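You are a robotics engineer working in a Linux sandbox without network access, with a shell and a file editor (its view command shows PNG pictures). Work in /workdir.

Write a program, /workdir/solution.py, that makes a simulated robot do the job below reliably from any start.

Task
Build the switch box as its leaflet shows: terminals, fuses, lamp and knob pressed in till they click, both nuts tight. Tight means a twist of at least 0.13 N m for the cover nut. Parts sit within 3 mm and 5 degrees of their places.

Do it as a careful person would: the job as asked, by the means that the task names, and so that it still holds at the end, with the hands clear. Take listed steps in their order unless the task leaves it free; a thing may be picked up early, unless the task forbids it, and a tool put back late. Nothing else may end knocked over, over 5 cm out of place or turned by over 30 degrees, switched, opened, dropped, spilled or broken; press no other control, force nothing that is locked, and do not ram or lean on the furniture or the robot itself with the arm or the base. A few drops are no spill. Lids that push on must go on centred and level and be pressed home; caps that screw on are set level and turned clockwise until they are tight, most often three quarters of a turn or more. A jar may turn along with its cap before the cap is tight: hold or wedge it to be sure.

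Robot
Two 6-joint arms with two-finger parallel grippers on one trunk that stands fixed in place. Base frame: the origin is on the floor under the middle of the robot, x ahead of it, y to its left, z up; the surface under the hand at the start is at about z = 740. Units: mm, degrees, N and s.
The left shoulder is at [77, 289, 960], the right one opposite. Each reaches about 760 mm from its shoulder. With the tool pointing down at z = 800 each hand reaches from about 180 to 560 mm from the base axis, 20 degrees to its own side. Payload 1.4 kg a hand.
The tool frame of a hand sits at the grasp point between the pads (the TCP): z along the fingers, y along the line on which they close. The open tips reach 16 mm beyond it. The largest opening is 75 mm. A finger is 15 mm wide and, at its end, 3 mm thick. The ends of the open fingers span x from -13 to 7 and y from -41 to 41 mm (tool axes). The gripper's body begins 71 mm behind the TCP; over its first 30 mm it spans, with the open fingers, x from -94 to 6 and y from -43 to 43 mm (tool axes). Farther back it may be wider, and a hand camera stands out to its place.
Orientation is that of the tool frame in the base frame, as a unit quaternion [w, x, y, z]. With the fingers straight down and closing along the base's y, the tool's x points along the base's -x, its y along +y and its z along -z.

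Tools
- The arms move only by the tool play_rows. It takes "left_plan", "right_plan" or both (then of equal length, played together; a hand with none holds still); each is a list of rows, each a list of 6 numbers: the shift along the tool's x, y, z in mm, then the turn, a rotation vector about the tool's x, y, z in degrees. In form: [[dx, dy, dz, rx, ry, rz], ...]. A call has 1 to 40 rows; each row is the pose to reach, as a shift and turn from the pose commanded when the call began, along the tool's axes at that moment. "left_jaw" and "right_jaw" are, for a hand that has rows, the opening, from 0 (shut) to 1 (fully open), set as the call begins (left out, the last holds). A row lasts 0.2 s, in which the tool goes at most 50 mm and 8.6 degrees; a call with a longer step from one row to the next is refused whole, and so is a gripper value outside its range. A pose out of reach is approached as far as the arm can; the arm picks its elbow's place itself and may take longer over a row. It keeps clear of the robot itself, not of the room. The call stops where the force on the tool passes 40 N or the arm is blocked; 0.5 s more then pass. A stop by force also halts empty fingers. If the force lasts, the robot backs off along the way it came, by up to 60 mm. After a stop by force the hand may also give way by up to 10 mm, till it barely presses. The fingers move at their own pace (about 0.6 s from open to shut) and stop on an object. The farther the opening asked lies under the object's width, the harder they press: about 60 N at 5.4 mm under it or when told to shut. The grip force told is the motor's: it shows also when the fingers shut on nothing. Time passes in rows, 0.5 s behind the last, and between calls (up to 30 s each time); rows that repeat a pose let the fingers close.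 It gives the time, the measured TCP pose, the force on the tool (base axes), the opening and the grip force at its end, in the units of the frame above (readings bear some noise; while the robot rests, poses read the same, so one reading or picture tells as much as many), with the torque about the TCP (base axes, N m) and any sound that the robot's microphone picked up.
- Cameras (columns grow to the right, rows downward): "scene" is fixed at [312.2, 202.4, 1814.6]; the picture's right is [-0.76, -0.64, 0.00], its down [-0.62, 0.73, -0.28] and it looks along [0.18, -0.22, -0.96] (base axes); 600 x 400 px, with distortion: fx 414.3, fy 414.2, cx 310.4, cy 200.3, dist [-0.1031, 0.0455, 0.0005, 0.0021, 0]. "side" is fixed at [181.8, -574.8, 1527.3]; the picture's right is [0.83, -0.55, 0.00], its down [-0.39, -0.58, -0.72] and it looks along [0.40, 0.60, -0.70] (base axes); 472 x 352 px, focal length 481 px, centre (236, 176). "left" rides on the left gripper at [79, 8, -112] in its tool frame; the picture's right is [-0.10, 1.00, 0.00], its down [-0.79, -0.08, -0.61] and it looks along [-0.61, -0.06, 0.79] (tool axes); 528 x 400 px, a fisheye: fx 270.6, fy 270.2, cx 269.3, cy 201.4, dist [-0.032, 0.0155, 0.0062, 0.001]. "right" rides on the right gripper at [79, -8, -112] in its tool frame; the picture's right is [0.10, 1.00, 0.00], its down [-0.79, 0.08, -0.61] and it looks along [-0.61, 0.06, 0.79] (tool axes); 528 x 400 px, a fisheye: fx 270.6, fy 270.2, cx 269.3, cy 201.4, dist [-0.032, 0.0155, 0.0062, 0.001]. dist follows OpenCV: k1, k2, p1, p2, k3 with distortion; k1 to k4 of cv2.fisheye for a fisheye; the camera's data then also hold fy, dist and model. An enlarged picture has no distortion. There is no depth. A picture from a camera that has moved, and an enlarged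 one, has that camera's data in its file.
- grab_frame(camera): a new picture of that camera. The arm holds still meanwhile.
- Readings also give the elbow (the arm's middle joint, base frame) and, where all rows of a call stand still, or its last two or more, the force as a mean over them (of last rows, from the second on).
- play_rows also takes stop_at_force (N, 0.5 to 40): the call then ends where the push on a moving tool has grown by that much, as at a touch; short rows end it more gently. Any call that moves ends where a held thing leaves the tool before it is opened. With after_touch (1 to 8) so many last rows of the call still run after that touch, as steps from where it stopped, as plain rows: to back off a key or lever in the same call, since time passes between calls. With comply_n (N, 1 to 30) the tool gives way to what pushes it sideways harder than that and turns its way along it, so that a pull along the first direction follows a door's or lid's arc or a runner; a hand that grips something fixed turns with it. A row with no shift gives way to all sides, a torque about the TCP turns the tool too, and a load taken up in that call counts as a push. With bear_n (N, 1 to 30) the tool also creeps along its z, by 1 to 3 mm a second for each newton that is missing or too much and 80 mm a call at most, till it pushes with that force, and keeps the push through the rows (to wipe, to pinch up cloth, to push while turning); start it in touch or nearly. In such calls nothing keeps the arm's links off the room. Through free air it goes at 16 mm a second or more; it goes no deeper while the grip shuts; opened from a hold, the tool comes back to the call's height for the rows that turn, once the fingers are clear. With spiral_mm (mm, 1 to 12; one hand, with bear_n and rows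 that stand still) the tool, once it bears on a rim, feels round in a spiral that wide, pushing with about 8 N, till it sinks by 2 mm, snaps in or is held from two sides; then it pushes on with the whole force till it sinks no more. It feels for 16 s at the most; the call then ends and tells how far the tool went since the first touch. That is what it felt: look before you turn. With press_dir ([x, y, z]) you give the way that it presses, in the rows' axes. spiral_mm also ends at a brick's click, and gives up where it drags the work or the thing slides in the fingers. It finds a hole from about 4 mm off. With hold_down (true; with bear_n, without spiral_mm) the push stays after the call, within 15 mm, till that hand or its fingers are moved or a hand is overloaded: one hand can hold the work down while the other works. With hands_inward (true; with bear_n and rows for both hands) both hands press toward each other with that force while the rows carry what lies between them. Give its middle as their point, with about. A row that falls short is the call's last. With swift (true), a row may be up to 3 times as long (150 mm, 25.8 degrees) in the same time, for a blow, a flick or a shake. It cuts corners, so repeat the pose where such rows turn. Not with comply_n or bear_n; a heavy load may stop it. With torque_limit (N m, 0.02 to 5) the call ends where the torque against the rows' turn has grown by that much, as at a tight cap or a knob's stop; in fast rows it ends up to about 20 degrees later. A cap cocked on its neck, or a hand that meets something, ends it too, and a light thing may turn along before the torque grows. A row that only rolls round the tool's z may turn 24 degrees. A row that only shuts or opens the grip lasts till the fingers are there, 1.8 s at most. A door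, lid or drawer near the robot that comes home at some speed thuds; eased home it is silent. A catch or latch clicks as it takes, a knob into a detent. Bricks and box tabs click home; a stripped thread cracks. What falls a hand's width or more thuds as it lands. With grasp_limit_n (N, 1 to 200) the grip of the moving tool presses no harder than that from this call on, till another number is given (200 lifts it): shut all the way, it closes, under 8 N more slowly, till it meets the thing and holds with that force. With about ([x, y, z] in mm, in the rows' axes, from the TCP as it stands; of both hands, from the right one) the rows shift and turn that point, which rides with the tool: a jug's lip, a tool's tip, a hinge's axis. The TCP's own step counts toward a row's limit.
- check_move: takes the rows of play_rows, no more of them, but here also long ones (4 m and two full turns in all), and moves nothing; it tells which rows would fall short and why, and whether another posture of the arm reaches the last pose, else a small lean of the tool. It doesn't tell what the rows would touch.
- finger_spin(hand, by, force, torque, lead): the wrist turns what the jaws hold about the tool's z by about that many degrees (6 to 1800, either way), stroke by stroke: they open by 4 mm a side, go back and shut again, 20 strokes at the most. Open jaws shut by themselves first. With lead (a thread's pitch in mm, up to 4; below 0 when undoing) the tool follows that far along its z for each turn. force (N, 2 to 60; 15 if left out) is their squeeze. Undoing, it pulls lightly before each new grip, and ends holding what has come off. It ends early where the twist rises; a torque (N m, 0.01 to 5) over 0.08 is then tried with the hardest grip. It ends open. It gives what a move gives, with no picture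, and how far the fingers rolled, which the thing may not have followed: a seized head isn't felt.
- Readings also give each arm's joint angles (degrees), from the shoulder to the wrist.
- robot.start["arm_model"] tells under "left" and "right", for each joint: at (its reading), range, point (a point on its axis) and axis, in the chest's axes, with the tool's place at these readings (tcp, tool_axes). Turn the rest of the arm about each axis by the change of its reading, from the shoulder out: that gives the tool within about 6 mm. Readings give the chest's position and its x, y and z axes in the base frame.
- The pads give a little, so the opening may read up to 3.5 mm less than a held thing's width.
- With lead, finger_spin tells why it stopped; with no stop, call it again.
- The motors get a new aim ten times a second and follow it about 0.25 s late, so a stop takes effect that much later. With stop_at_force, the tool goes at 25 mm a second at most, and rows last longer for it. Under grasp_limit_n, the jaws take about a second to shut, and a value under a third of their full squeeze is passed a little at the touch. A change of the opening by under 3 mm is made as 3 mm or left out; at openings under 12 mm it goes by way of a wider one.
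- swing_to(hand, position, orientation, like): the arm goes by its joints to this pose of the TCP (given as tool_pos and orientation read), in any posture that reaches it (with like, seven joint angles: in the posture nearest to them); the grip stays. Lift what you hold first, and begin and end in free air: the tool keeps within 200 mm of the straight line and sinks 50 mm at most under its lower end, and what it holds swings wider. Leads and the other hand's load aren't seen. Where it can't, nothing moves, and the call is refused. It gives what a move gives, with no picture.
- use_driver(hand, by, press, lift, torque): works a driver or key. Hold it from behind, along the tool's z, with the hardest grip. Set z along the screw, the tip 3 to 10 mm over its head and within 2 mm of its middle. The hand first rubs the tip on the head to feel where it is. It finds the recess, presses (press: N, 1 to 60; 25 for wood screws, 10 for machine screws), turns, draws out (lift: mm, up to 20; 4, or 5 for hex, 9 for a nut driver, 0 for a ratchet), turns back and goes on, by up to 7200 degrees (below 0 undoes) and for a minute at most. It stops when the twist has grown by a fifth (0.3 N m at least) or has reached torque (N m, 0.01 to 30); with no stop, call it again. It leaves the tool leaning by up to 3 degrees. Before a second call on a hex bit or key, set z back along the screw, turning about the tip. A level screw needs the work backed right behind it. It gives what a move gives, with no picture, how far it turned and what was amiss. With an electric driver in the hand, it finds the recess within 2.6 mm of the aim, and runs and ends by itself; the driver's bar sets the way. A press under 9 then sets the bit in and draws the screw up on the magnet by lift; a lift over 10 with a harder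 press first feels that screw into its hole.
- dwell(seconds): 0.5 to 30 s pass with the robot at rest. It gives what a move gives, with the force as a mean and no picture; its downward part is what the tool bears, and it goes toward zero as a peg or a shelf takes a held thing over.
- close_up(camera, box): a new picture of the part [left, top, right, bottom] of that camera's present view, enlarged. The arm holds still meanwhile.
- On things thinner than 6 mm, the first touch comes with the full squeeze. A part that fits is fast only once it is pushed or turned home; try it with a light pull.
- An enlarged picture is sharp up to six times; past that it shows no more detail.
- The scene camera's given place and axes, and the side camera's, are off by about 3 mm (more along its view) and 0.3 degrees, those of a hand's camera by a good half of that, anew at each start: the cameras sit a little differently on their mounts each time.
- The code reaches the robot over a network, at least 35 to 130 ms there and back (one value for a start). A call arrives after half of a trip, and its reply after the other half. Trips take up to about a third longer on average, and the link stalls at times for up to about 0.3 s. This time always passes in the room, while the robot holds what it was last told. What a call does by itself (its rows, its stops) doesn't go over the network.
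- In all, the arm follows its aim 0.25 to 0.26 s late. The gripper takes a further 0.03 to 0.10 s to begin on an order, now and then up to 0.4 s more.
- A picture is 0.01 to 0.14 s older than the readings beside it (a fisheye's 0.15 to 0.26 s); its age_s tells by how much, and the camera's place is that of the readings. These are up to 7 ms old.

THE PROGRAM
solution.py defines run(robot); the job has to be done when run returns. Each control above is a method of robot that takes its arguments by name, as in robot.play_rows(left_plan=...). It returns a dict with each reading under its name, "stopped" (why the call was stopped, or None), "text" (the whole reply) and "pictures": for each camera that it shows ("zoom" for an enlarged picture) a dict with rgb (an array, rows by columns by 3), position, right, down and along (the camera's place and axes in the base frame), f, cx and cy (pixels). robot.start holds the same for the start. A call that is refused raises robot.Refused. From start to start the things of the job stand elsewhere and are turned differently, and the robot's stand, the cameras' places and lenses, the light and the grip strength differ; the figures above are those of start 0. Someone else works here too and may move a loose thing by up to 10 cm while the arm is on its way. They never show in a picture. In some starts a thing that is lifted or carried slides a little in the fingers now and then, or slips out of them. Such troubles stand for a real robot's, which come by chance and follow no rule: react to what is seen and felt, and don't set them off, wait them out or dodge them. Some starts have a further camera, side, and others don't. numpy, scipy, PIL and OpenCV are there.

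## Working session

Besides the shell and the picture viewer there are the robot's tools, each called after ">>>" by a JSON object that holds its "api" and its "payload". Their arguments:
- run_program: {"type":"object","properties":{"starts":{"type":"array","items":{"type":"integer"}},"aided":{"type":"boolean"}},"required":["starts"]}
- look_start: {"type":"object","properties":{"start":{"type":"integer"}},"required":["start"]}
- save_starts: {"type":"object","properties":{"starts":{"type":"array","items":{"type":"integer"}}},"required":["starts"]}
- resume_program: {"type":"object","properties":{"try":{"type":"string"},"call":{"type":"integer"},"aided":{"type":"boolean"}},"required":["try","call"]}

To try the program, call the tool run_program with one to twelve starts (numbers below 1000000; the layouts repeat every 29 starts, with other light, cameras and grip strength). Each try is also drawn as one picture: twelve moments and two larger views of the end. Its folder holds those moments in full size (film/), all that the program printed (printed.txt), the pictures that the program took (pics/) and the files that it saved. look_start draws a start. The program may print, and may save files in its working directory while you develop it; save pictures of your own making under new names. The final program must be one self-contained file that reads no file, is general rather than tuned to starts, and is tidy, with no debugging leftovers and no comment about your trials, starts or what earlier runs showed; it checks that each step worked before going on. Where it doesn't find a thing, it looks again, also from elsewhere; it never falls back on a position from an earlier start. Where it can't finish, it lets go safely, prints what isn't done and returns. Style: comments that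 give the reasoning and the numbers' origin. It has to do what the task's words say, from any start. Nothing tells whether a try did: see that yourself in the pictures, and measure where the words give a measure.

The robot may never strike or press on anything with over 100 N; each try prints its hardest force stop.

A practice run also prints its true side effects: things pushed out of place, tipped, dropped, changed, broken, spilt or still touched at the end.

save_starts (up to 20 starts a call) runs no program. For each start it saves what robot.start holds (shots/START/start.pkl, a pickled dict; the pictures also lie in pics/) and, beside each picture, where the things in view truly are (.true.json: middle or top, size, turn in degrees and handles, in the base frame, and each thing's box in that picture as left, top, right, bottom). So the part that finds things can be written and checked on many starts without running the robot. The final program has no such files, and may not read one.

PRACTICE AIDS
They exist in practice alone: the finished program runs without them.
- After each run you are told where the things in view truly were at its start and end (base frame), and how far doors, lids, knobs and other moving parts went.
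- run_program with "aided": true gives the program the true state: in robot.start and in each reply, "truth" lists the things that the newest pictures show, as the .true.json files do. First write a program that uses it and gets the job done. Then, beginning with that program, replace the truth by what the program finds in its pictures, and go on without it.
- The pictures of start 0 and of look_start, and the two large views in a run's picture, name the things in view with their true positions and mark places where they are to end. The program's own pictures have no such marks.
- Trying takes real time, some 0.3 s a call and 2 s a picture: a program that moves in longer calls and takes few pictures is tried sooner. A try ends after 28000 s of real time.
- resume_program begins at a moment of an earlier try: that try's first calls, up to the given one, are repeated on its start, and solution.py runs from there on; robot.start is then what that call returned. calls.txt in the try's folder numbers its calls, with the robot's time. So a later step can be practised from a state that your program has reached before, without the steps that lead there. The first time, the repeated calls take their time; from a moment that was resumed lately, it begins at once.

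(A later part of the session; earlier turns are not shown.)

>>> {"api": "run_program", "payload": {"starts": [243,248,230,231,232,233,234,235,236,237]}}

```text
start 243: the program ran to its end; ended at 1227 s after 621 calls; force stops 0; side effects: none; picture: runs/052_start243/film.png
truly, at the start (base frame, mm): cable grommet middle [345.0, 150.0, 753.0], turned 118.0 degrees; cable grommet middle [661.0, -8.0, 765.0], turned -64.0 degrees; cover panel middle [606.0, 345.0, 776.0], turned -90.0 degrees; grey terminal middle [485.0, -151.0, 759.0], turned 29.0 degrees; blue terminal middle [421.0, -120.0, 766.0], turned -90.0 degrees; green terminal middle [507.0, -25.0, 759.0], turned -178.0 degrees; fuse carrier middle [566.0, -88.0, 761.0], turned -82.0 degrees; cover nut middle [447.0, 395.0, 759.0], turned -27.0 degrees; fuse carrier middle [327.0, -57.0, 749.0], turned -67.0 degrees; cover nut middle [429.0, -63.0, 759.0], turned -45.0 degrees; pilot lamp middle [556.0, -175.0, 768.0], turned 90.0 degrees; fluted knob middle [362.0, -111.0, 760.0], turned -46.0 degrees; switch box middle [521.0, 120.0, 781.0], turned -90.0 degrees; assembly board middle [521.0, 120.0, 752.0], turned -90.0 degrees
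truly, at the end (base frame, mm): cable grommet middle [491.0, 211.0, 781.0], turned 92.0 degrees; cable grommet middle [495.0, 31.0, 781.0], turned -89.0 degrees; cover panel middle [523.0, 122.0, 806.0], turned -89.0 degrees; grey terminal middle [538.0, 172.0, 771.0], turned -89.0 degrees; blue terminal middle [538.0, 155.0, 771.0], turned -89.0 degrees; green terminal middle [538.0, 138.0, 771.0], turned -89.0 degrees; fuse carrier middle [539.0, 106.0, 774.0], turned -89.0 degrees; cover nut middle [521.0, 198.0, 803.0], turned 50.0 degrees; fuse carrier middle [540.0, 76.0, 774.0], turned -89.0 degrees; cover nut middle [525.0, 46.0, 803.0], turned -101.0 degrees; pilot lamp middle [488.0, 81.0, 796.0], turned 54.0 degrees; fluted knob middle [486.0, 161.0, 804.0], turned -58.0 degrees; ear defenders middle [100.0, -750.0, 1001.0], turned 170.0 degrees; safety goggles middle [-100.0, -650.0, 997.0], turned -170.0 degrees; top tool cabinet drawer middle [-100.0, -617.0, 872.0], slid to 0.0 (shut 0.0, open 375.0); second tool cabinet drawer middle [-100.0, -617.0, 779.0], slid to 0.0 (shut 0.0, open 375.0)
truly, parts that move: top tool cabinet drawer slides from 0 (shut) to 375 (open) mm: 0 at the start, 0 to 0 on the way, 0 at the end; second tool cabinet drawer slides from 0 (shut) to 375 (open) mm: 0 at the start, 0 to 0 on the way, 0 at the end
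The switch box is built.

start 248: the program ran to its end; ended at 1460 s after 696 calls; force stops 0; side effects: none; picture: runs/052_start248/film.png
truly, at the start (base frame, mm): cable grommet middle [390.0, 130.0, 765.0], turned -11.0 degrees; cable grommet middle [346.0, 182.0, 758.0], turned 82.0 degrees; cover panel middle [606.0, 345.0, 776.0], turned -90.0 degrees; grey terminal middle [648.0, -219.0, 756.0], turned -90.0 degrees; blue terminal middle [345.0, -66.0, 754.0], turned 180.0 degrees; green terminal middle [407.0, -31.0, 759.0], turned -147.0 degrees; fuse carrier middle [607.0, -43.0, 761.0], turned 59.0 degrees; cover nut middle [420.0, 389.0, 759.0], turned 87.0 degrees; fuse carrier middle [556.0, -115.0, 768.0], turned -90.0 degrees; cover nut middle [491.0, -115.0, 759.0], turned 90.0 degrees; pilot lamp middle [556.0, -175.0, 768.0], turned 90.0 degrees; fluted knob middle [492.0, -31.0, 760.0], turned 173.0 degrees; switch box middle [521.0, 120.0, 781.0], turned -90.0 degrees; assembly board middle [521.0, 120.0, 752.0], turned -90.0 degrees
truly, at the end (base frame, mm): cable grommet middle [490.0, 209.0, 781.0], turned 91.0 degrees; cable grommet middle [492.0, 30.0, 781.0], turned -89.0 degrees; cover panel middle [522.0, 119.0, 806.0], turned -89.0 degrees; grey terminal middle [537.0, 170.0, 771.0], turned -89.0 degrees; blue terminal middle [537.0, 153.0, 771.0], turned -89.0 degrees; green terminal middle [537.0, 136.0, 771.0], turned -89.0 degrees; fuse carrier middle [537.0, 104.0, 774.0], turned -89.0 degrees; cover nut middle [521.0, 195.0, 803.0], turned 92.0 degrees; fuse carrier middle [538.0, 74.0, 774.0], turned -89.0 degrees; cover nut middle [523.0, 43.0, 803.0], turned 69.0 degrees; pilot lamp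 middle [486.0, 79.0, 796.0], turned 75.0 degrees; fluted knob middle [485.0, 159.0, 804.0], turned 23.0 degrees; ear defenders middle [100.0, -750.0, 1001.0], turned 170.0 degrees; safety goggles middle [-100.0, -650.0, 997.0], turned -170.0 degrees; top tool cabinet drawer middle [-100.0, -617.0, 872.0], slid to 0.0 (shut 0.0, open 375.0); second tool cabinet drawer middle [-100.0, -617.0, 779.0], slid to 0.0 (shut 0.0, open 375.0)
truly, parts that move: top tool cabinet drawer slides from 0 (shut) to 375 (open) mm: 0 at the start, 0 to 0 on the way, 0 at the end; second tool cabinet drawer slides from 0 (shut) to 375 (open) mm: 0 at the start, 0 to 0 on the way, 0 at the end
grey terminal: the grey terminal had to be shoved into the open
The switch box is built.

start 230: the program ran to its end; ended at 1781 s after 817 calls; force stops 0; side effects: none; picture: runs/052_start230/film.png
truly, at the start (base frame, mm): cable grommet middle [335.0, 53.0, 746.0], turned 47.0 degrees; cable grommet middle [517.0, 290.0, 765.0], turned -14.0 degrees; cover panel middle [606.0, 295.0, 776.0], turned -90.0 degrees; grey terminal middle [645.0, -81.0, 759.0], turned 138.0 degrees; blue terminal middle [324.0, -150.0, 747.0], turned -128.0 degrees; green terminal middle [471.0, -142.0, 759.0], turned -159.0 degrees; fuse carrier middle [544.0, -76.0, 761.0], turned 89.0 degrees; cover nut middle [457.0, 353.0, 759.0], turned 106.0 degrees; fuse carrier middle [602.0, -169.0, 761.0], turned 34.0 degrees; cover nut middle [365.0, -80.0, 759.0], turned -105.0 degrees; pilot lamp middle [556.0, -225.0, 768.0], turned 90.0 degrees; fluted knob middle [415.0, -166.0, 760.0], turned 5.0 degrees; ear defenders middle [100.0, -800.0, 1001.0], turned 170.0 degrees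; switch box middle [521.0, 70.0, 781.0], turned -90.0 degrees; assembly board middle [521.0, 70.0, 752.0], turned -90.0 degrees; safety goggles middle [-100.0, -700.0, 997.0], turned -170.0 degrees
truly, at the end (base frame, mm): cable grommet middle [500.0, -19.0, 781.0], turned -87.0 degrees; cable grommet middle [490.0, 160.0, 781.0], turned 93.0 degrees; cover panel middle [525.0, 72.0, 806.0], turned -87.0 degrees; grey terminal middle [538.0, 123.0, 771.0], turned 92.0 degrees; blue terminal middle [539.0, 106.0, 771.0], turned 93.0 degrees; green terminal middle [540.0, 89.0, 771.0], turned -87.0 degrees; fuse carrier middle [542.0, 57.0, 774.0], turned -87.0 degrees; cover nut middle [520.0, 148.0, 803.0], turned 159.0 degrees; fuse carrier middle [543.0, 27.0, 774.0], turned -87.0 degrees; cover nut middle [529.0, -4.0, 803.0], turned 171.0 degrees; pilot lamp middle [491.0, 30.0, 796.0], turned 59.0 degrees; fluted knob middle [487.0, 110.0, 804.0], turned -39.0 degrees; ear defenders middle [100.0, -800.0, 1001.0], turned 170.0 degrees; safety goggles middle [-100.0, -700.0, 997.0], turned -170.0 degrees; top tool cabinet drawer middle [-100.0, -667.0, 872.0], slid to 0.0 (shut 0.0, open 375.0); folded work shirt middle [490.0, 596.0, 769.0], turned -89.0 degrees
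truly, parts that move: top tool cabinet drawer slides from 0 (shut) to 375 (open) mm: 0 at the start, 0 to 0 on the way, 0 at the end
grey terminal: the grey terminal had to be shoved into the open
fuse carrier: stopped in row 5 (right hand): the held thing left the tool; the commanded pose is now the measured one
The switch box is built.

start 231: the program ran to its end; ended at 1443 s after 706 calls; force stops 0; side effects: none; picture: runs/052_start231/film.png
truly, at the start (base frame, mm): cable grommet middle [419.0, 164.0, 765.0], turned -141.0 degrees; cable grommet middle [429.0, 263.0, 765.0], turned -95.0 degrees; cover panel middle [606.0, 245.0, 776.0], turned -90.0 degrees; grey terminal middle [628.0, -145.0, 759.0], turned -120.0 degrees; blue terminal middle [528.0, -188.0, 759.0], turned 99.0 degrees; green terminal middle [388.0, -172.0, 759.0], turned -146.0 degrees; fuse carrier middle [328.0, -174.0, 749.0], turned -153.0 degrees; cover nut middle [488.0, 341.0, 759.0], turned 174.0 degrees; fuse carrier middle [585.0, -204.0, 761.0], turned -151.0 degrees; cover nut middle [391.0, -121.0, 759.0], turned 47.0 degrees; pilot lamp middle [556.0, -275.0, 768.0], turned 90.0 degrees; fluted knob middle [442.0, -168.0, 760.0], turned 157.0 degrees; switch box middle [521.0, 20.0, 781.0], turned -90.0 degrees; assembly board middle [521.0, 20.0, 752.0], turned -90.0 degrees
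truly, at the end (base frame, mm): cable grommet middle [492.0, 111.0, 781.0], turned -89.0 degrees; cable grommet middle [494.0, -70.0, 781.0], turned -89.0 degrees; cover panel middle [523.0, 22.0, 806.0], turned -89.0 degrees; grey terminal middle [538.0, 71.0, 771.0], turned 91.0 degrees; blue terminal middle [539.0, 54.0, 771.0], turned -89.0 degrees; green terminal middle [539.0, 37.0, 771.0], turned 91.0 degrees; fuse carrier middle [539.0, -25.0, 774.0], turned -89.0 degrees; cover nut middle [522.0, 97.0, 803.0], turned -135.0 degrees; fuse carrier middle [539.0, 5.0, 774.0], turned -89.0 degrees; cover nut middle [524.0, -55.0, 803.0], turned -56.0 degrees; pilot lamp middle [488.0, -19.0, 796.0], turned 113.0 degrees; fluted knob middle [487.0, 60.0, 804.0], turned 95.0 degrees; ear defenders middle [100.0, -850.0, 1001.0], turned 170.0 degrees; safety goggles middle [-100.0, -750.0, 997.0], turned -170.0 degrees; folded work shirt middle [490.0, 546.0, 769.0], turned -89.0 degrees; top tool cabinet drawer middle [-100.0, -717.0, 872.0], slid to 0.0 (shut 0.0, open 375.0)
truly, parts that move: top tool cabinet drawer slides from 0 (shut) to 375 (open) mm: 0 at the start, 0 to 0 on the way, 0 at the end
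fuse carrier: the fuse carrier is not where it was
The switch box is built.

start 232: the program ran to its end; ended at 1331 s after 648 calls; force stops 0; side effects: none; picture: runs/052_start232/film.png
truly, at the start (base frame, mm): cable grommet middle [409.0, 169.0, 765.0], turned -68.0 degrees; cable grommet middle [422.0, -48.0, 765.0], turned 11.0 degrees; cover panel middle [606.0, 295.0, 776.0], turned -90.0 degrees; grey terminal middle [641.0, -250.0, 759.0], turned -117.0 degrees; blue terminal middle [438.0, -164.0, 759.0], turned 101.0 degrees; green terminal middle [379.0, -141.0, 759.0], turned 58.0 degrees; fuse carrier middle [516.0, -104.0, 761.0], turned 165.0 degrees; cover nut middle [464.0, 378.0, 759.0], turned -103.0 degrees; fuse carrier middle [520.0, -161.0, 761.0], turned -3.0 degrees; cover nut middle [327.0, -132.0, 747.0], turned 103.0 degrees; pilot lamp middle [556.0, -225.0, 768.0], turned 90.0 degrees; fluted knob middle [614.0, -142.0, 760.0], turned 142.0 degrees; switch box middle [521.0, 70.0, 781.0], turned -90.0 degrees; assembly board middle [521.0, 70.0, 752.0], turned -90.0 degrees
truly, at the end (base frame, mm): cable grommet middle [492.0, 162.0, 781.0], turned -90.0 degrees; cable grommet middle [491.0, -19.0, 781.0], turned -90.0 degrees; cover panel middle [522.0, 70.0, 806.0], turned -91.0 degrees; grey terminal middle [538.0, 121.0, 771.0], turned 89.0 degrees; blue terminal middle [538.0, 104.0, 771.0], turned -90.0 degrees; green terminal middle [537.0, 87.0, 771.0], turned -91.0 degrees; fuse carrier middle [537.0, 55.0, 774.0], turned -90.0 degrees; cover nut middle [522.0, 147.0, 803.0], turned -47.0 degrees; fuse carrier middle [536.0, 25.0, 774.0], turned -90.0 degrees; cover nut middle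 [521.0, -5.0, 803.0], turned 51.0 degrees; pilot lamp middle [485.0, 31.0, 796.0], turned 112.0 degrees; fluted knob middle [486.0, 112.0, 804.0], turned 127.0 degrees; ear defenders middle [100.0, -800.0, 1001.0], turned 170.0 degrees; safety goggles middle [-100.0, -700.0, 997.0], turned -170.0 degrees; top tool cabinet drawer middle [-100.0, -667.0, 872.0], slid to 0.0 (shut 0.0, open 375.0); folded work shirt middle [490.0, 596.0, 769.0], turned -89.0 degrees
truly, parts that move: top tool cabinet drawer slides from 0 (shut) to 375 (open) mm: 0 at the start, 0 to 0 on the way, 0 at the end
The switch box is built.

start 233: the program ran to its end; ended at 1299 s after 622 calls; force stops 0; side effects: none; picture: runs/052_start233/film.png
truly, at the start (base frame, mm): cable grommet middle [494.0, 218.0, 765.0], turned -111.0 degrees; cable grommet middle [487.0, -108.0, 765.0], turned 166.0 degrees; cover panel middle [606.0, 245.0, 776.0], turned -90.0 degrees; grey terminal middle [640.0, -177.0, 759.0], turned 62.0 degrees; blue terminal middle [546.0, -185.0, 759.0], turned 94.0 degrees; green terminal middle [422.0, -142.0, 759.0], turned -159.0 degrees; fuse carrier middle [585.0, -126.0, 761.0], turned 180.0 degrees; cover nut middle [463.0, 361.0, 750.0], turned 178.0 degrees; fuse carrier middle [556.0, -215.0, 768.0], turned -90.0 degrees; cover nut middle [332.0, -143.0, 747.0], turned 8.0 degrees; pilot lamp middle [556.0, -275.0, 768.0], turned 90.0 degrees; fluted knob middle [434.0, -205.0, 760.0], turned -173.0 degrees; switch box middle [521.0, 20.0, 781.0], turned -90.0 degrees; assembly board middle [521.0, 20.0, 752.0], turned -90.0 degrees
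truly, at the end (base frame, mm): cable grommet middle [491.0, 112.0, 781.0], turned -89.0 degrees; cable grommet middle [494.0, -69.0, 781.0], turned 91.0 degrees; cover panel middle [522.0, 22.0, 806.0], turned -90.0 degrees; grey terminal middle [537.0, 73.0, 771.0], turned -90.0 degrees; blue terminal middle [538.0, 56.0, 771.0], turned -89.0 degrees; green terminal middle [538.0, 39.0, 771.0], turned 92.0 degrees; fuse carrier middle [538.0, 7.0, 774.0], turned -89.0 degrees; cover nut middle [521.0, 98.0, 803.0], turned 34.0 degrees; fuse carrier middle [538.0, -23.0, 774.0], turned -89.0 degrees; cover nut middle [523.0, -54.0, 803.0], turned -64.0 degrees; pilot lamp middle [487.0, -18.0, 796.0], turned -22.0 degrees; fluted knob middle [486.0, 62.0, 804.0], turned 142.0 degrees; ear defenders middle [100.0, -850.0, 1001.0], turned 170.0 degrees; safety goggles middle [-100.0, -750.0, 997.0], turned -170.0 degrees; folded work shirt middle [490.0, 546.0, 769.0], turned -89.0 degrees; top tool cabinet drawer middle [-100.0, -717.0, 872.0], slid to 0.0 (shut 0.0, open 375.0)
truly, parts that move: top tool cabinet drawer slides from 0 (shut) to 375 (open) mm: 0 at the start, 0 to 0 on the way, 0 at the end
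The switch box is built.

start 234: the program ran to its end; ended at 1485 s after 757 calls; force stops 0; side effects: none; picture: runs/052_start234/film.png
truly, at the start (base frame, mm): cable grommet middle [394.0, -19.0, 765.0], turned 154.0 degrees; cable grommet middle [345.0, -109.0, 758.0], turned -95.0 degrees; cover panel middle [606.0, 145.0, 776.0], turned -90.0 degrees; grey terminal middle [421.0, -334.0, 759.0], turned 127.0 degrees; blue terminal middle [480.0, -244.0, 759.0], turned -5.0 degrees; green terminal middle [396.0, -263.0, 759.0], turned -87.0 degrees; fuse carrier middle [538.0, -283.0, 761.0], turned 79.0 degrees; cover nut middle [431.0, 230.0, 759.0], turned 105.0 degrees; fuse carrier middle [604.0, -318.0, 761.0], turned -141.0 degrees; cover nut middle [491.0, -315.0, 759.0], turned 90.0 degrees; pilot lamp middle [556.0, -375.0, 768.0], turned 90.0 degrees; fluted knob middle [362.0, -302.0, 760.0], turned 64.0 degrees; folded work shirt middle [490.0, 446.0, 769.0], turned -89.0 degrees; folded work shirt middle [507.0, 451.0, 749.0], turned -91.0 degrees; switch box middle [521.0, -80.0, 781.0], turned -90.0 degrees; assembly board middle [521.0, -80.0, 752.0], turned -90.0 degrees
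truly, at the end (base frame, mm): cable grommet middle [496.0, 12.0, 781.0], turned 89.0 degrees; cable grommet middle [494.0, -167.0, 781.0], turned 89.0 degrees; cover panel middle [525.0, -77.0, 806.0], turned -91.0 degrees; grey terminal middle [541.0, -28.0, 771.0], turned -91.0 degrees; blue terminal middle [541.0, -45.0, 771.0], turned -91.0 degrees; green terminal middle [541.0, -62.0, 771.0], turned -91.0 degrees; fuse carrier middle [540.0, -94.0, 774.0], turned -91.0 degrees; cover nut middle [526.0, -2.0, 803.0], turned 157.0 degrees; fuse carrier middle [540.0, -124.0, 774.0], turned -91.0 degrees; cover nut middle [524.0, -154.0, 803.0], turned 10.0 degrees; pilot lamp middle [489.0, -116.0, 796.0], turned 127.0 degrees; fluted knob middle [489.0, -37.0, 804.0], turned 32.0 degrees; folded work shirt middle [490.0, 446.0, 769.0], turned -89.0 degrees; folded work shirt middle [507.0, 451.0, 749.0], turned -91.0 degrees
The switch box is built.

start 235: the program ran to its end; ended at 1191 s after 592 calls; force stops 0; side effects: none; picture: runs/052_start235/film.png
truly, at the start (base frame, mm): cable grommet middle [471.0, 172.0, 765.0], turned -2.0 degrees; cable grommet middle [565.0, -158.0, 765.0], turned -100.0 degrees; cover panel middle [606.0, 195.0, 776.0], turned -90.0 degrees; grey terminal middle [487.0, -350.0, 759.0], turned -125.0 degrees; blue terminal middle [354.0, -269.0, 756.0], turned -180.0 degrees; green terminal middle [366.0, -182.0, 759.0], turned 146.0 degrees; fuse carrier middle [610.0, -203.0, 761.0], turned 141.0 degrees; cover nut middle [432.0, 271.0, 759.0], turned 7.0 degrees; fuse carrier middle [556.0, -265.0, 768.0], turned -90.0 degrees; cover nut middle [468.0, -200.0, 759.0], turned 168.0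 degrees; pilot lamp middle [556.0, -325.0, 768.0], turned 90.0 degrees; fluted knob middle [437.0, -247.0, 760.0], turned 0.0 degrees; switch box middle [521.0, -30.0, 781.0], turned -90.0 degrees; assembly board middle [521.0, -30.0, 752.0], turned -90.0 degrees
truly, at the end (base frame, mm): cable grommet middle [492.0, -121.0, 781.0], turned -89.0 degrees; cover panel middle [521.0, -31.0, 806.0], turned -89.0 degrees; grey terminal middle [536.0, 20.0, 771.0], turned -90.0 degrees; blue terminal middle [536.0, 3.0, 771.0], turned 90.0 degrees; green terminal middle [537.0, -14.0, 771.0], turned -89.0 degrees; fuse carrier middle [537.0, -46.0, 774.0], turned -89.0 degrees; cover nut middle [520.0, 45.0, 803.0], turned 25.0 degrees; fuse carrier middle [537.0, -76.0, 774.0], turned -89.0 degrees; cover nut middle [522.0, -107.0, 803.0], turned 113.0 degrees; pilot lamp middle [486.0, -71.0, 796.0], turned -83.0 degrees; fluted knob middle [484.0, 9.0, 804.0], turned 136.0 degrees; folded work shirt middle [490.0, 496.0, 769.0], turned -89.0 degrees; ear defenders middle [100.0, -900.0, 1001.0], turned 170.0 degrees; folded work shirt middle [507.0, 501.0, 749.0], turned -91.0 degrees; safety goggles middle [-100.0, -800.0, 997.0], turned -170.0 degrees
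The switch box is built.

start 236: the program ran to its end; ended at 1393 s after 694 calls; force stops 0; side effects: none; picture: runs/052_start236/film.png
truly, at the start (base frame, mm): cable grommet middle [433.0, 115.0, 765.0], turned 141.0 degrees; cable grommet middle [484.0, 311.0, 765.0], turned -60.0 degrees; cover panel middle [606.0, 295.0, 776.0], turned -90.0 degrees; grey terminal middle [624.0, -101.0, 759.0], turned -156.0 degrees; blue terminal middle [332.0, -158.0, 747.0], turned 170.0 degrees; green terminal middle [433.0, -144.0, 759.0], turned 75.0 degrees; fuse carrier middle [556.0, -105.0, 768.0], turned -90.0 degrees; cover nut middle [389.0, 342.0, 759.0], turned -80.0 degrees; fuse carrier middle [491.0, -138.0, 761.0], turned 89.0 degrees; cover nut middle [345.0, -87.0, 751.0], turned 86.0 degrees; pilot lamp middle [556.0, -225.0, 768.0], turned 90.0 degrees; fluted knob middle [381.0, -160.0, 760.0], turned -9.0 degrees; switch box middle [521.0, 70.0, 781.0], turned -90.0 degrees; assembly board middle [521.0, 70.0, 752.0], turned -90.0 degrees
truly, at the end (base frame, mm): cable grommet middle [489.0, 163.0, 781.0], turned 91.0 degrees; cable grommet middle [492.0, -17.0, 781.0], turned -89.0 degrees; cover panel middle [521.0, 73.0, 806.0], turned -89.0 degrees; grey terminal middle [536.0, 123.0, 771.0], turned 90.0 degrees; blue terminal middle [537.0, 106.0, 771.0], turned -89.0 degrees; green terminal middle [537.0, 89.0, 771.0], turned -89.0 degrees; fuse carrier middle [537.0, 57.0, 774.0], turned -89.0 degrees; cover nut middle [520.0, 149.0, 803.0], turned -67.0 degrees; fuse carrier middle [538.0, 27.0, 774.0], turned -89.0 degrees; cover nut middle [523.0, -3.0, 803.0], turned -148.0 degrees; pilot lamp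 middle [486.0, 32.0, 796.0], turned -156.0 degrees; fluted knob middle [485.0, 112.0, 804.0], turned -38.0 degrees; ear defenders middle [100.0, -800.0, 1001.0], turned 170.0 degrees; safety goggles middle [-100.0, -700.0, 997.0], turned -170.0 degrees; top tool cabinet drawer middle [-100.0, -667.0, 872.0], slid to 0.0 (shut 0.0, open 375.0); folded work shirt middle [489.0, 596.0, 769.0], turned -89.0 degrees
truly, parts that move: top tool cabinet drawer slides from 0 (shut) to 375 (open) mm: 0 at the start, 0 to 0 on the way, 0 at the end
The switch box is built.

start 237: the program ran to its end; ended at 1183 s after 617 calls; force stops 0; side effects: none; picture: runs/052_start237/film.png
truly, at the start (base frame, mm): cable grommet middle [409.0, -7.0, 765.0], turned -76.0 degrees; cable grommet middle [440.0, 126.0, 765.0], turned 72.0 degrees; cover panel middle [606.0, 195.0, 776.0], turned -90.0 degrees; grey terminal middle [647.0, -292.0, 759.0], turned 33.0 degrees; blue terminal middle [421.0, -270.0, 766.0], turned -90.0 degrees; green terminal middle [448.0, -197.0, 759.0], turned 89.0 degrees; fuse carrier middle [559.0, -173.0, 761.0], turned -89.0 degrees; cover nut middle [407.0, 285.0, 759.0], turned -71.0 degrees; fuse carrier middle [556.0, -265.0, 768.0], turned -90.0 degrees; cover nut middle [343.0, -273.0, 747.0], turned -23.0 degrees; pilot lamp middle [556.0, -325.0, 768.0], turned 90.0 degrees; fluted knob middle [479.0, -266.0, 760.0], turned 68.0 degrees; folded work shirt middle [490.0, 496.0, 769.0], turned -89.0 degrees; folded work shirt middle [507.0, 501.0, 749.0], turned -91.0 degrees; ear defenders middle [100.0, -900.0, 1001.0], turned 170.0 degrees; safety goggles middle [-100.0, -800.0, 997.0], turned -170.0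 degrees
truly, at the end (base frame, mm): cable grommet middle [488.0, -119.0, 781.0], turned -91.0 degrees; cable grommet middle [492.0, 61.0, 781.0], turned 89.0 degrees; cover panel middle [520.0, -30.0, 806.0], turned -91.0 degrees; grey terminal middle [537.0, 20.0, 771.0], turned -91.0 degrees; blue terminal middle [537.0, 3.0, 771.0], turned -91.0 degrees; green terminal middle [537.0, -14.0, 771.0], turned -91.0 degrees; fuse carrier middle [536.0, -46.0, 774.0], turned -91.0 degrees; cover nut middle [522.0, 46.0, 803.0], turned -18.0 degrees; fuse carrier middle [535.0, -76.0, 774.0], turned -91.0 degrees; cover nut middle [519.0, -106.0, 803.0], turned 3.0 degrees; pilot lamp middle [483.0, -69.0, 796.0], turned -89.0 degrees; fluted knob middle [485.0, 11.0, 804.0], turned -99.0 degrees; folded work shirt middle [490.0, 496.0, 769.0], turned -89.0 degrees; ear defenders middle [100.0, -900.0, 1001.0], turned 170.0 degrees; folded work shirt middle [507.0, 501.0, 749.0], turned -91.0 degrees; safety goggles middle [-100.0, -800.0, 997.0], turned -170.0 degrees
truly, parts that move: top tool cabinet drawer slides from 0 (shut) to 375 (open) mm: 0 at the start, 0 to 0 on the way, 0 at the end
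The switch box is built.
```

View /workdir/runs/052_start235/film.png

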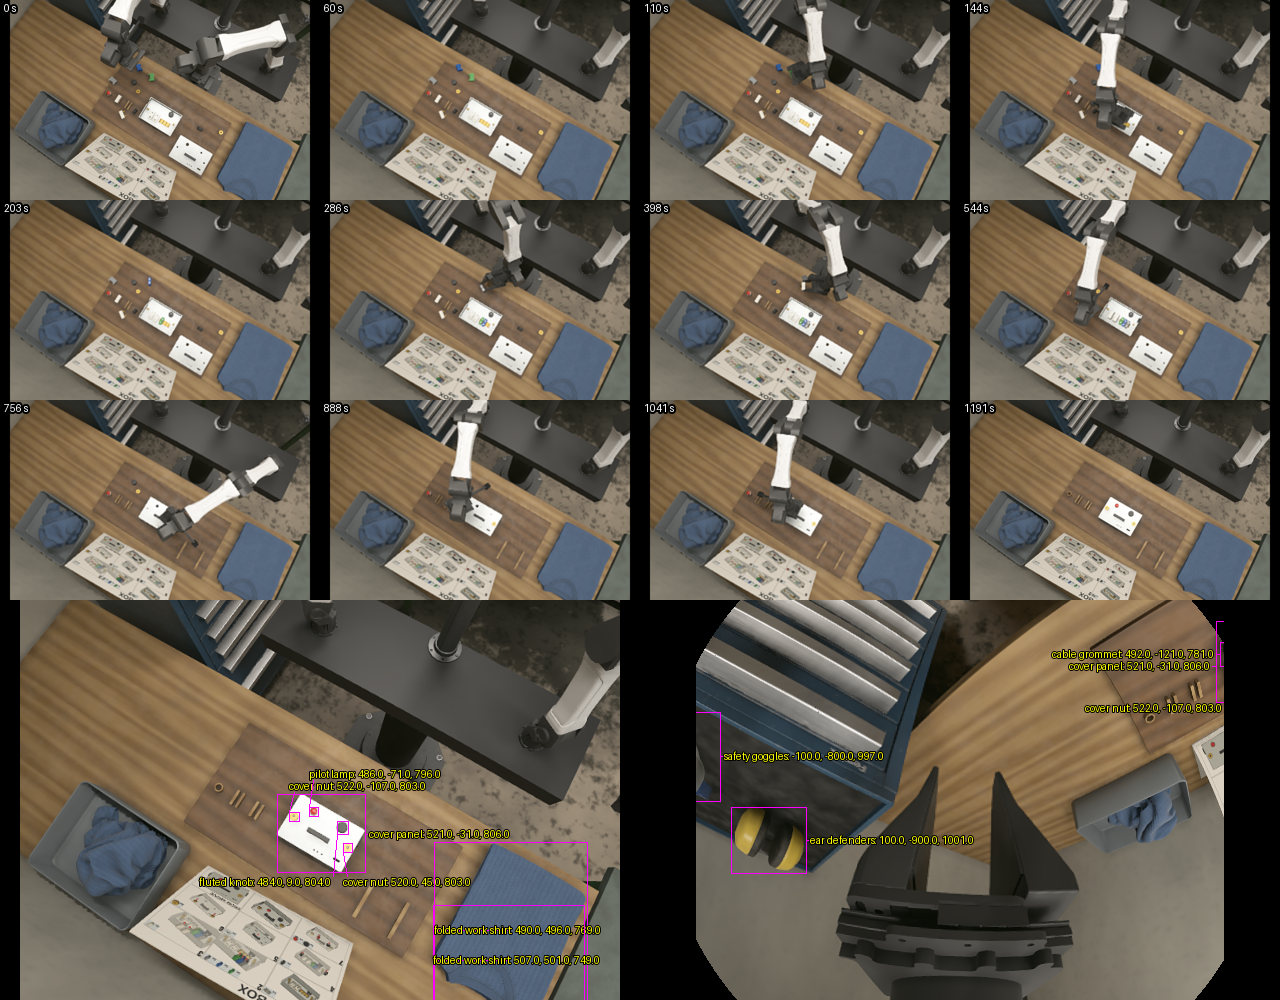

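```bash
cd /workdir && cat tmp/sheet.py; ls runs/052_start235/pics | grep png | tail -70 | tr '\n' ' '; echo; grep -n -i -E "snap|click|torque" runs/052_start235/calls.txt | head -30; head -5 runs/052_start235/calls.txt
```

```text
"""sheet.py RUN lo hi [cell] : contact sheet of a run's pictures -> tmp/m.png"""
import sys,glob
from PIL import Image, ImageDraw
run,lo,hi=sys.argv[1],int(sys.argv[2]),int(sys.argv[3]);c=int(sys.argv[4]) if len(sys.argv)>4 else 200
fs=sorted(glob.glob(f'/workdir/runs/{run}/pics/*.png'),key=lambda f:int(f.split('/')[-1].split('_')[0]))
import json
num=lambda f:int(f.split('/')[-1].split('_')[0])
fs=[f for f in fs if lo<=num(f)<=hi and json.load(open(f[:-3]+'json'))['position'][2]<1500]
n=1600//c
W=Image.new('RGB',(n*c,((len(fs)+n-1)//n)*c))
for i,f in enumerate(fs):
    im=Image.open(f).convert('RGB');im.thumbnail((c,c));ImageDraw.Draw(im).text((2,2),str(num(f)),fill='yellow');W.paste(im,((i%n)*c,(i//n)*c))
W.save('/workdir/tmp/m.png');print(len(fs))
286_zoom.png 290_zoom.png 300_zoom.png 301_zoom.png 303_zoom.png 304_zoom.png 315_zoom.png 316_zoom.png 320_zoom.png 331_zoom.png 332_zoom.png 334_zoom.png 335_zoom.png 344_zoom.png 345_zoom.png 350_zoom.png 357_zoom.png 358_zoom.png 360_zoom.png 361_zoom.png 368_zoom.png 369_zoom.png 372_zoom.png 381_zoom.png 382_zoom.png 384_zoom.png 385_zoom.png 394_zoom.png 395_zoom.png 397_zoom.png 416_zoom.png 430_zoom.png 440_zoom.png 447_zoom.png 456_zoom.png 457_zoom.png 459_zoom.png 471_zoom.png 472_zoom.png 476_zoom.png 483_zoom.png 484_zoom.png 486_zoom.png 487_zoom.png 496_zoom.png 497_zoom.png 499_zoom.png 524_zoom.png 546_zoom.png 555_zoom.png 564_zoom.png 573_zoom.png 574_zoom.png 576_zoom.png 587_zoom.png 588_zoom.png 591_zoom.png 598_zoom.png 599_zoom.png 601_zoom.png 602_zoom.png 613_zoom.png 614_zoom.png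 616_zoom.png 626_zoom.png 627_zoom.png 629_zoom.png 630_zoom.png 642_zoom.png 643_zoom.png 
1 1.9 s swing_to
2 3.3 s swing_to
3 3.4 s grab_frame
4 3.5 s close_up
5 3.6 s close_up
```

```bash
cd /workdir && python3 tmp/sheet.py 052_start235 300 400 266
```

```text
28
```

View /workdir/tmp/m.png

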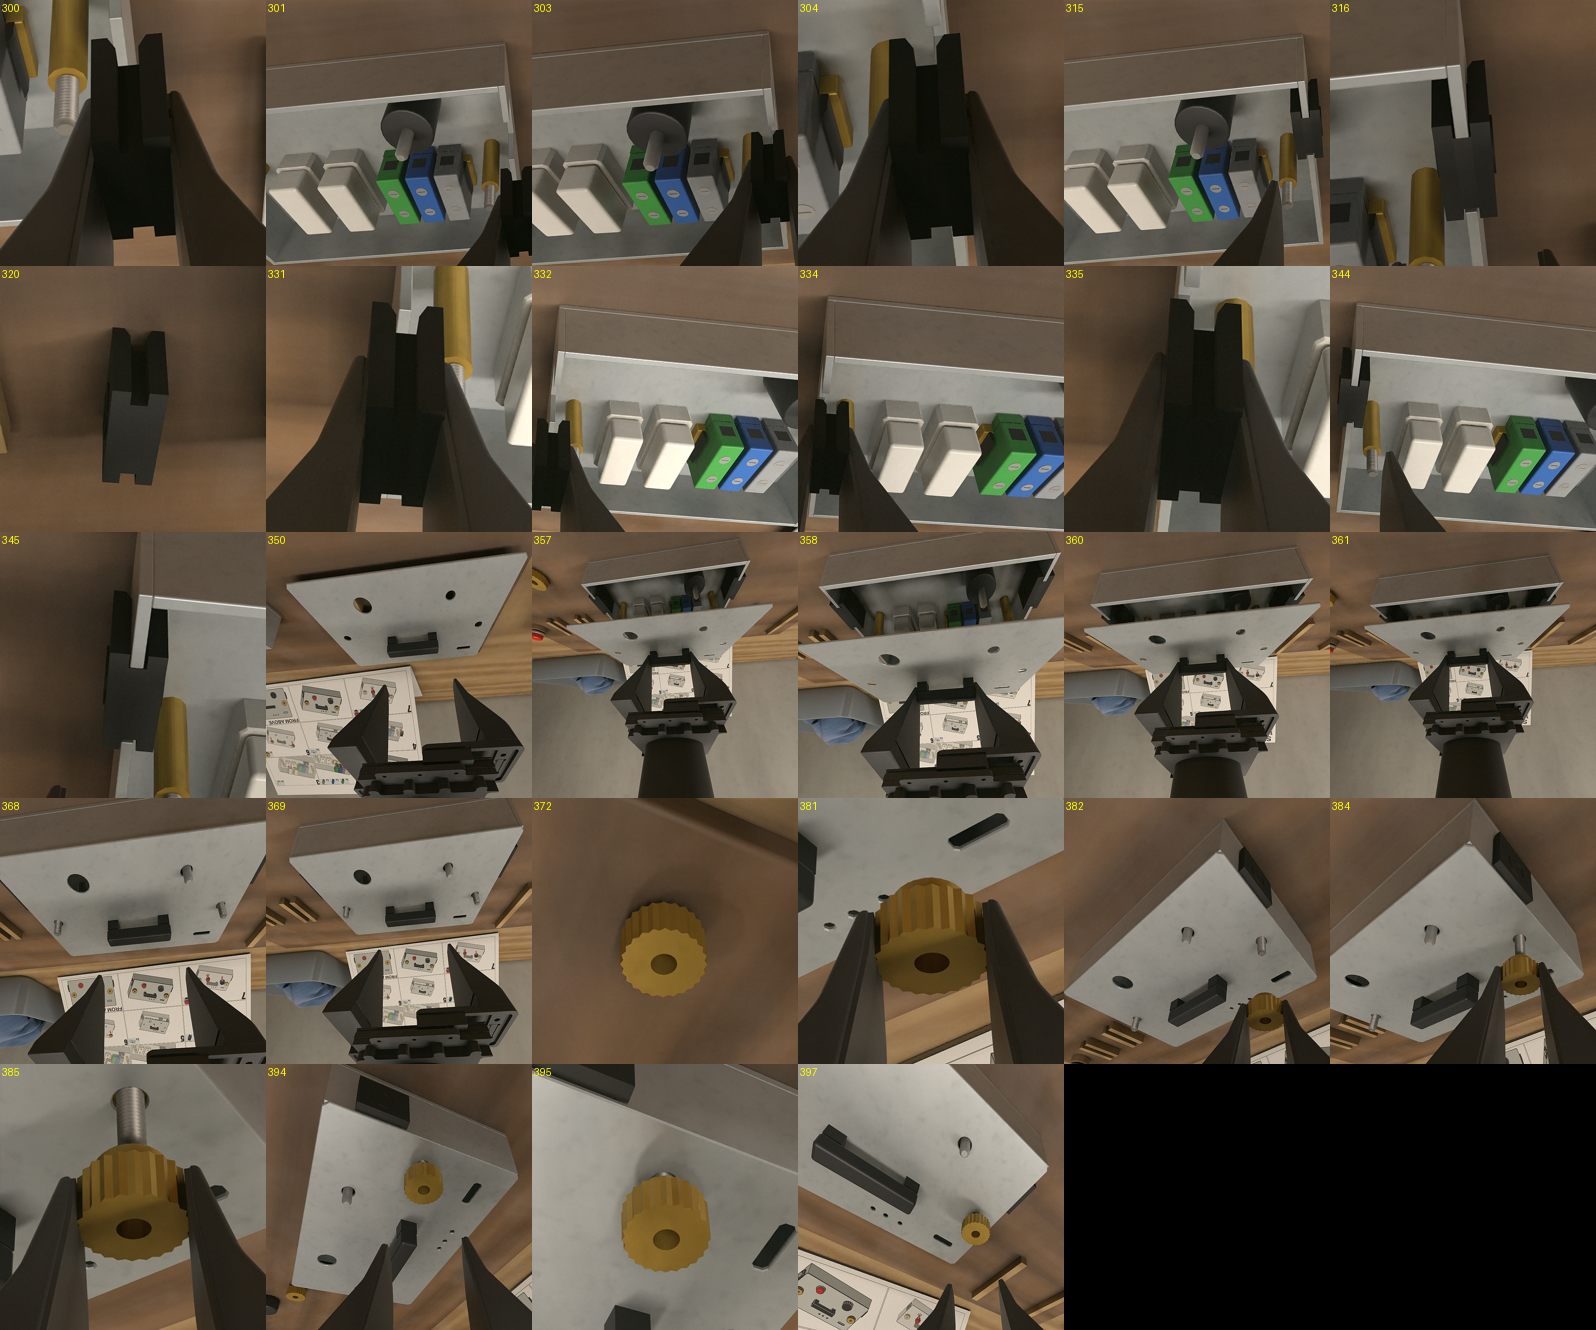

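```bash
cd /workdir; ls runs/052_start230/; grep -n -v -E " (play_rows|close_up|swing_to|grab_frame|dwell)$" runs/052_start230/calls.txt | head -20; python3 tmp/sheet.py 052_start230 250 450 200
```

```text
calls.txt
film
film.png
pics
printed.txt
solution.py
35
```

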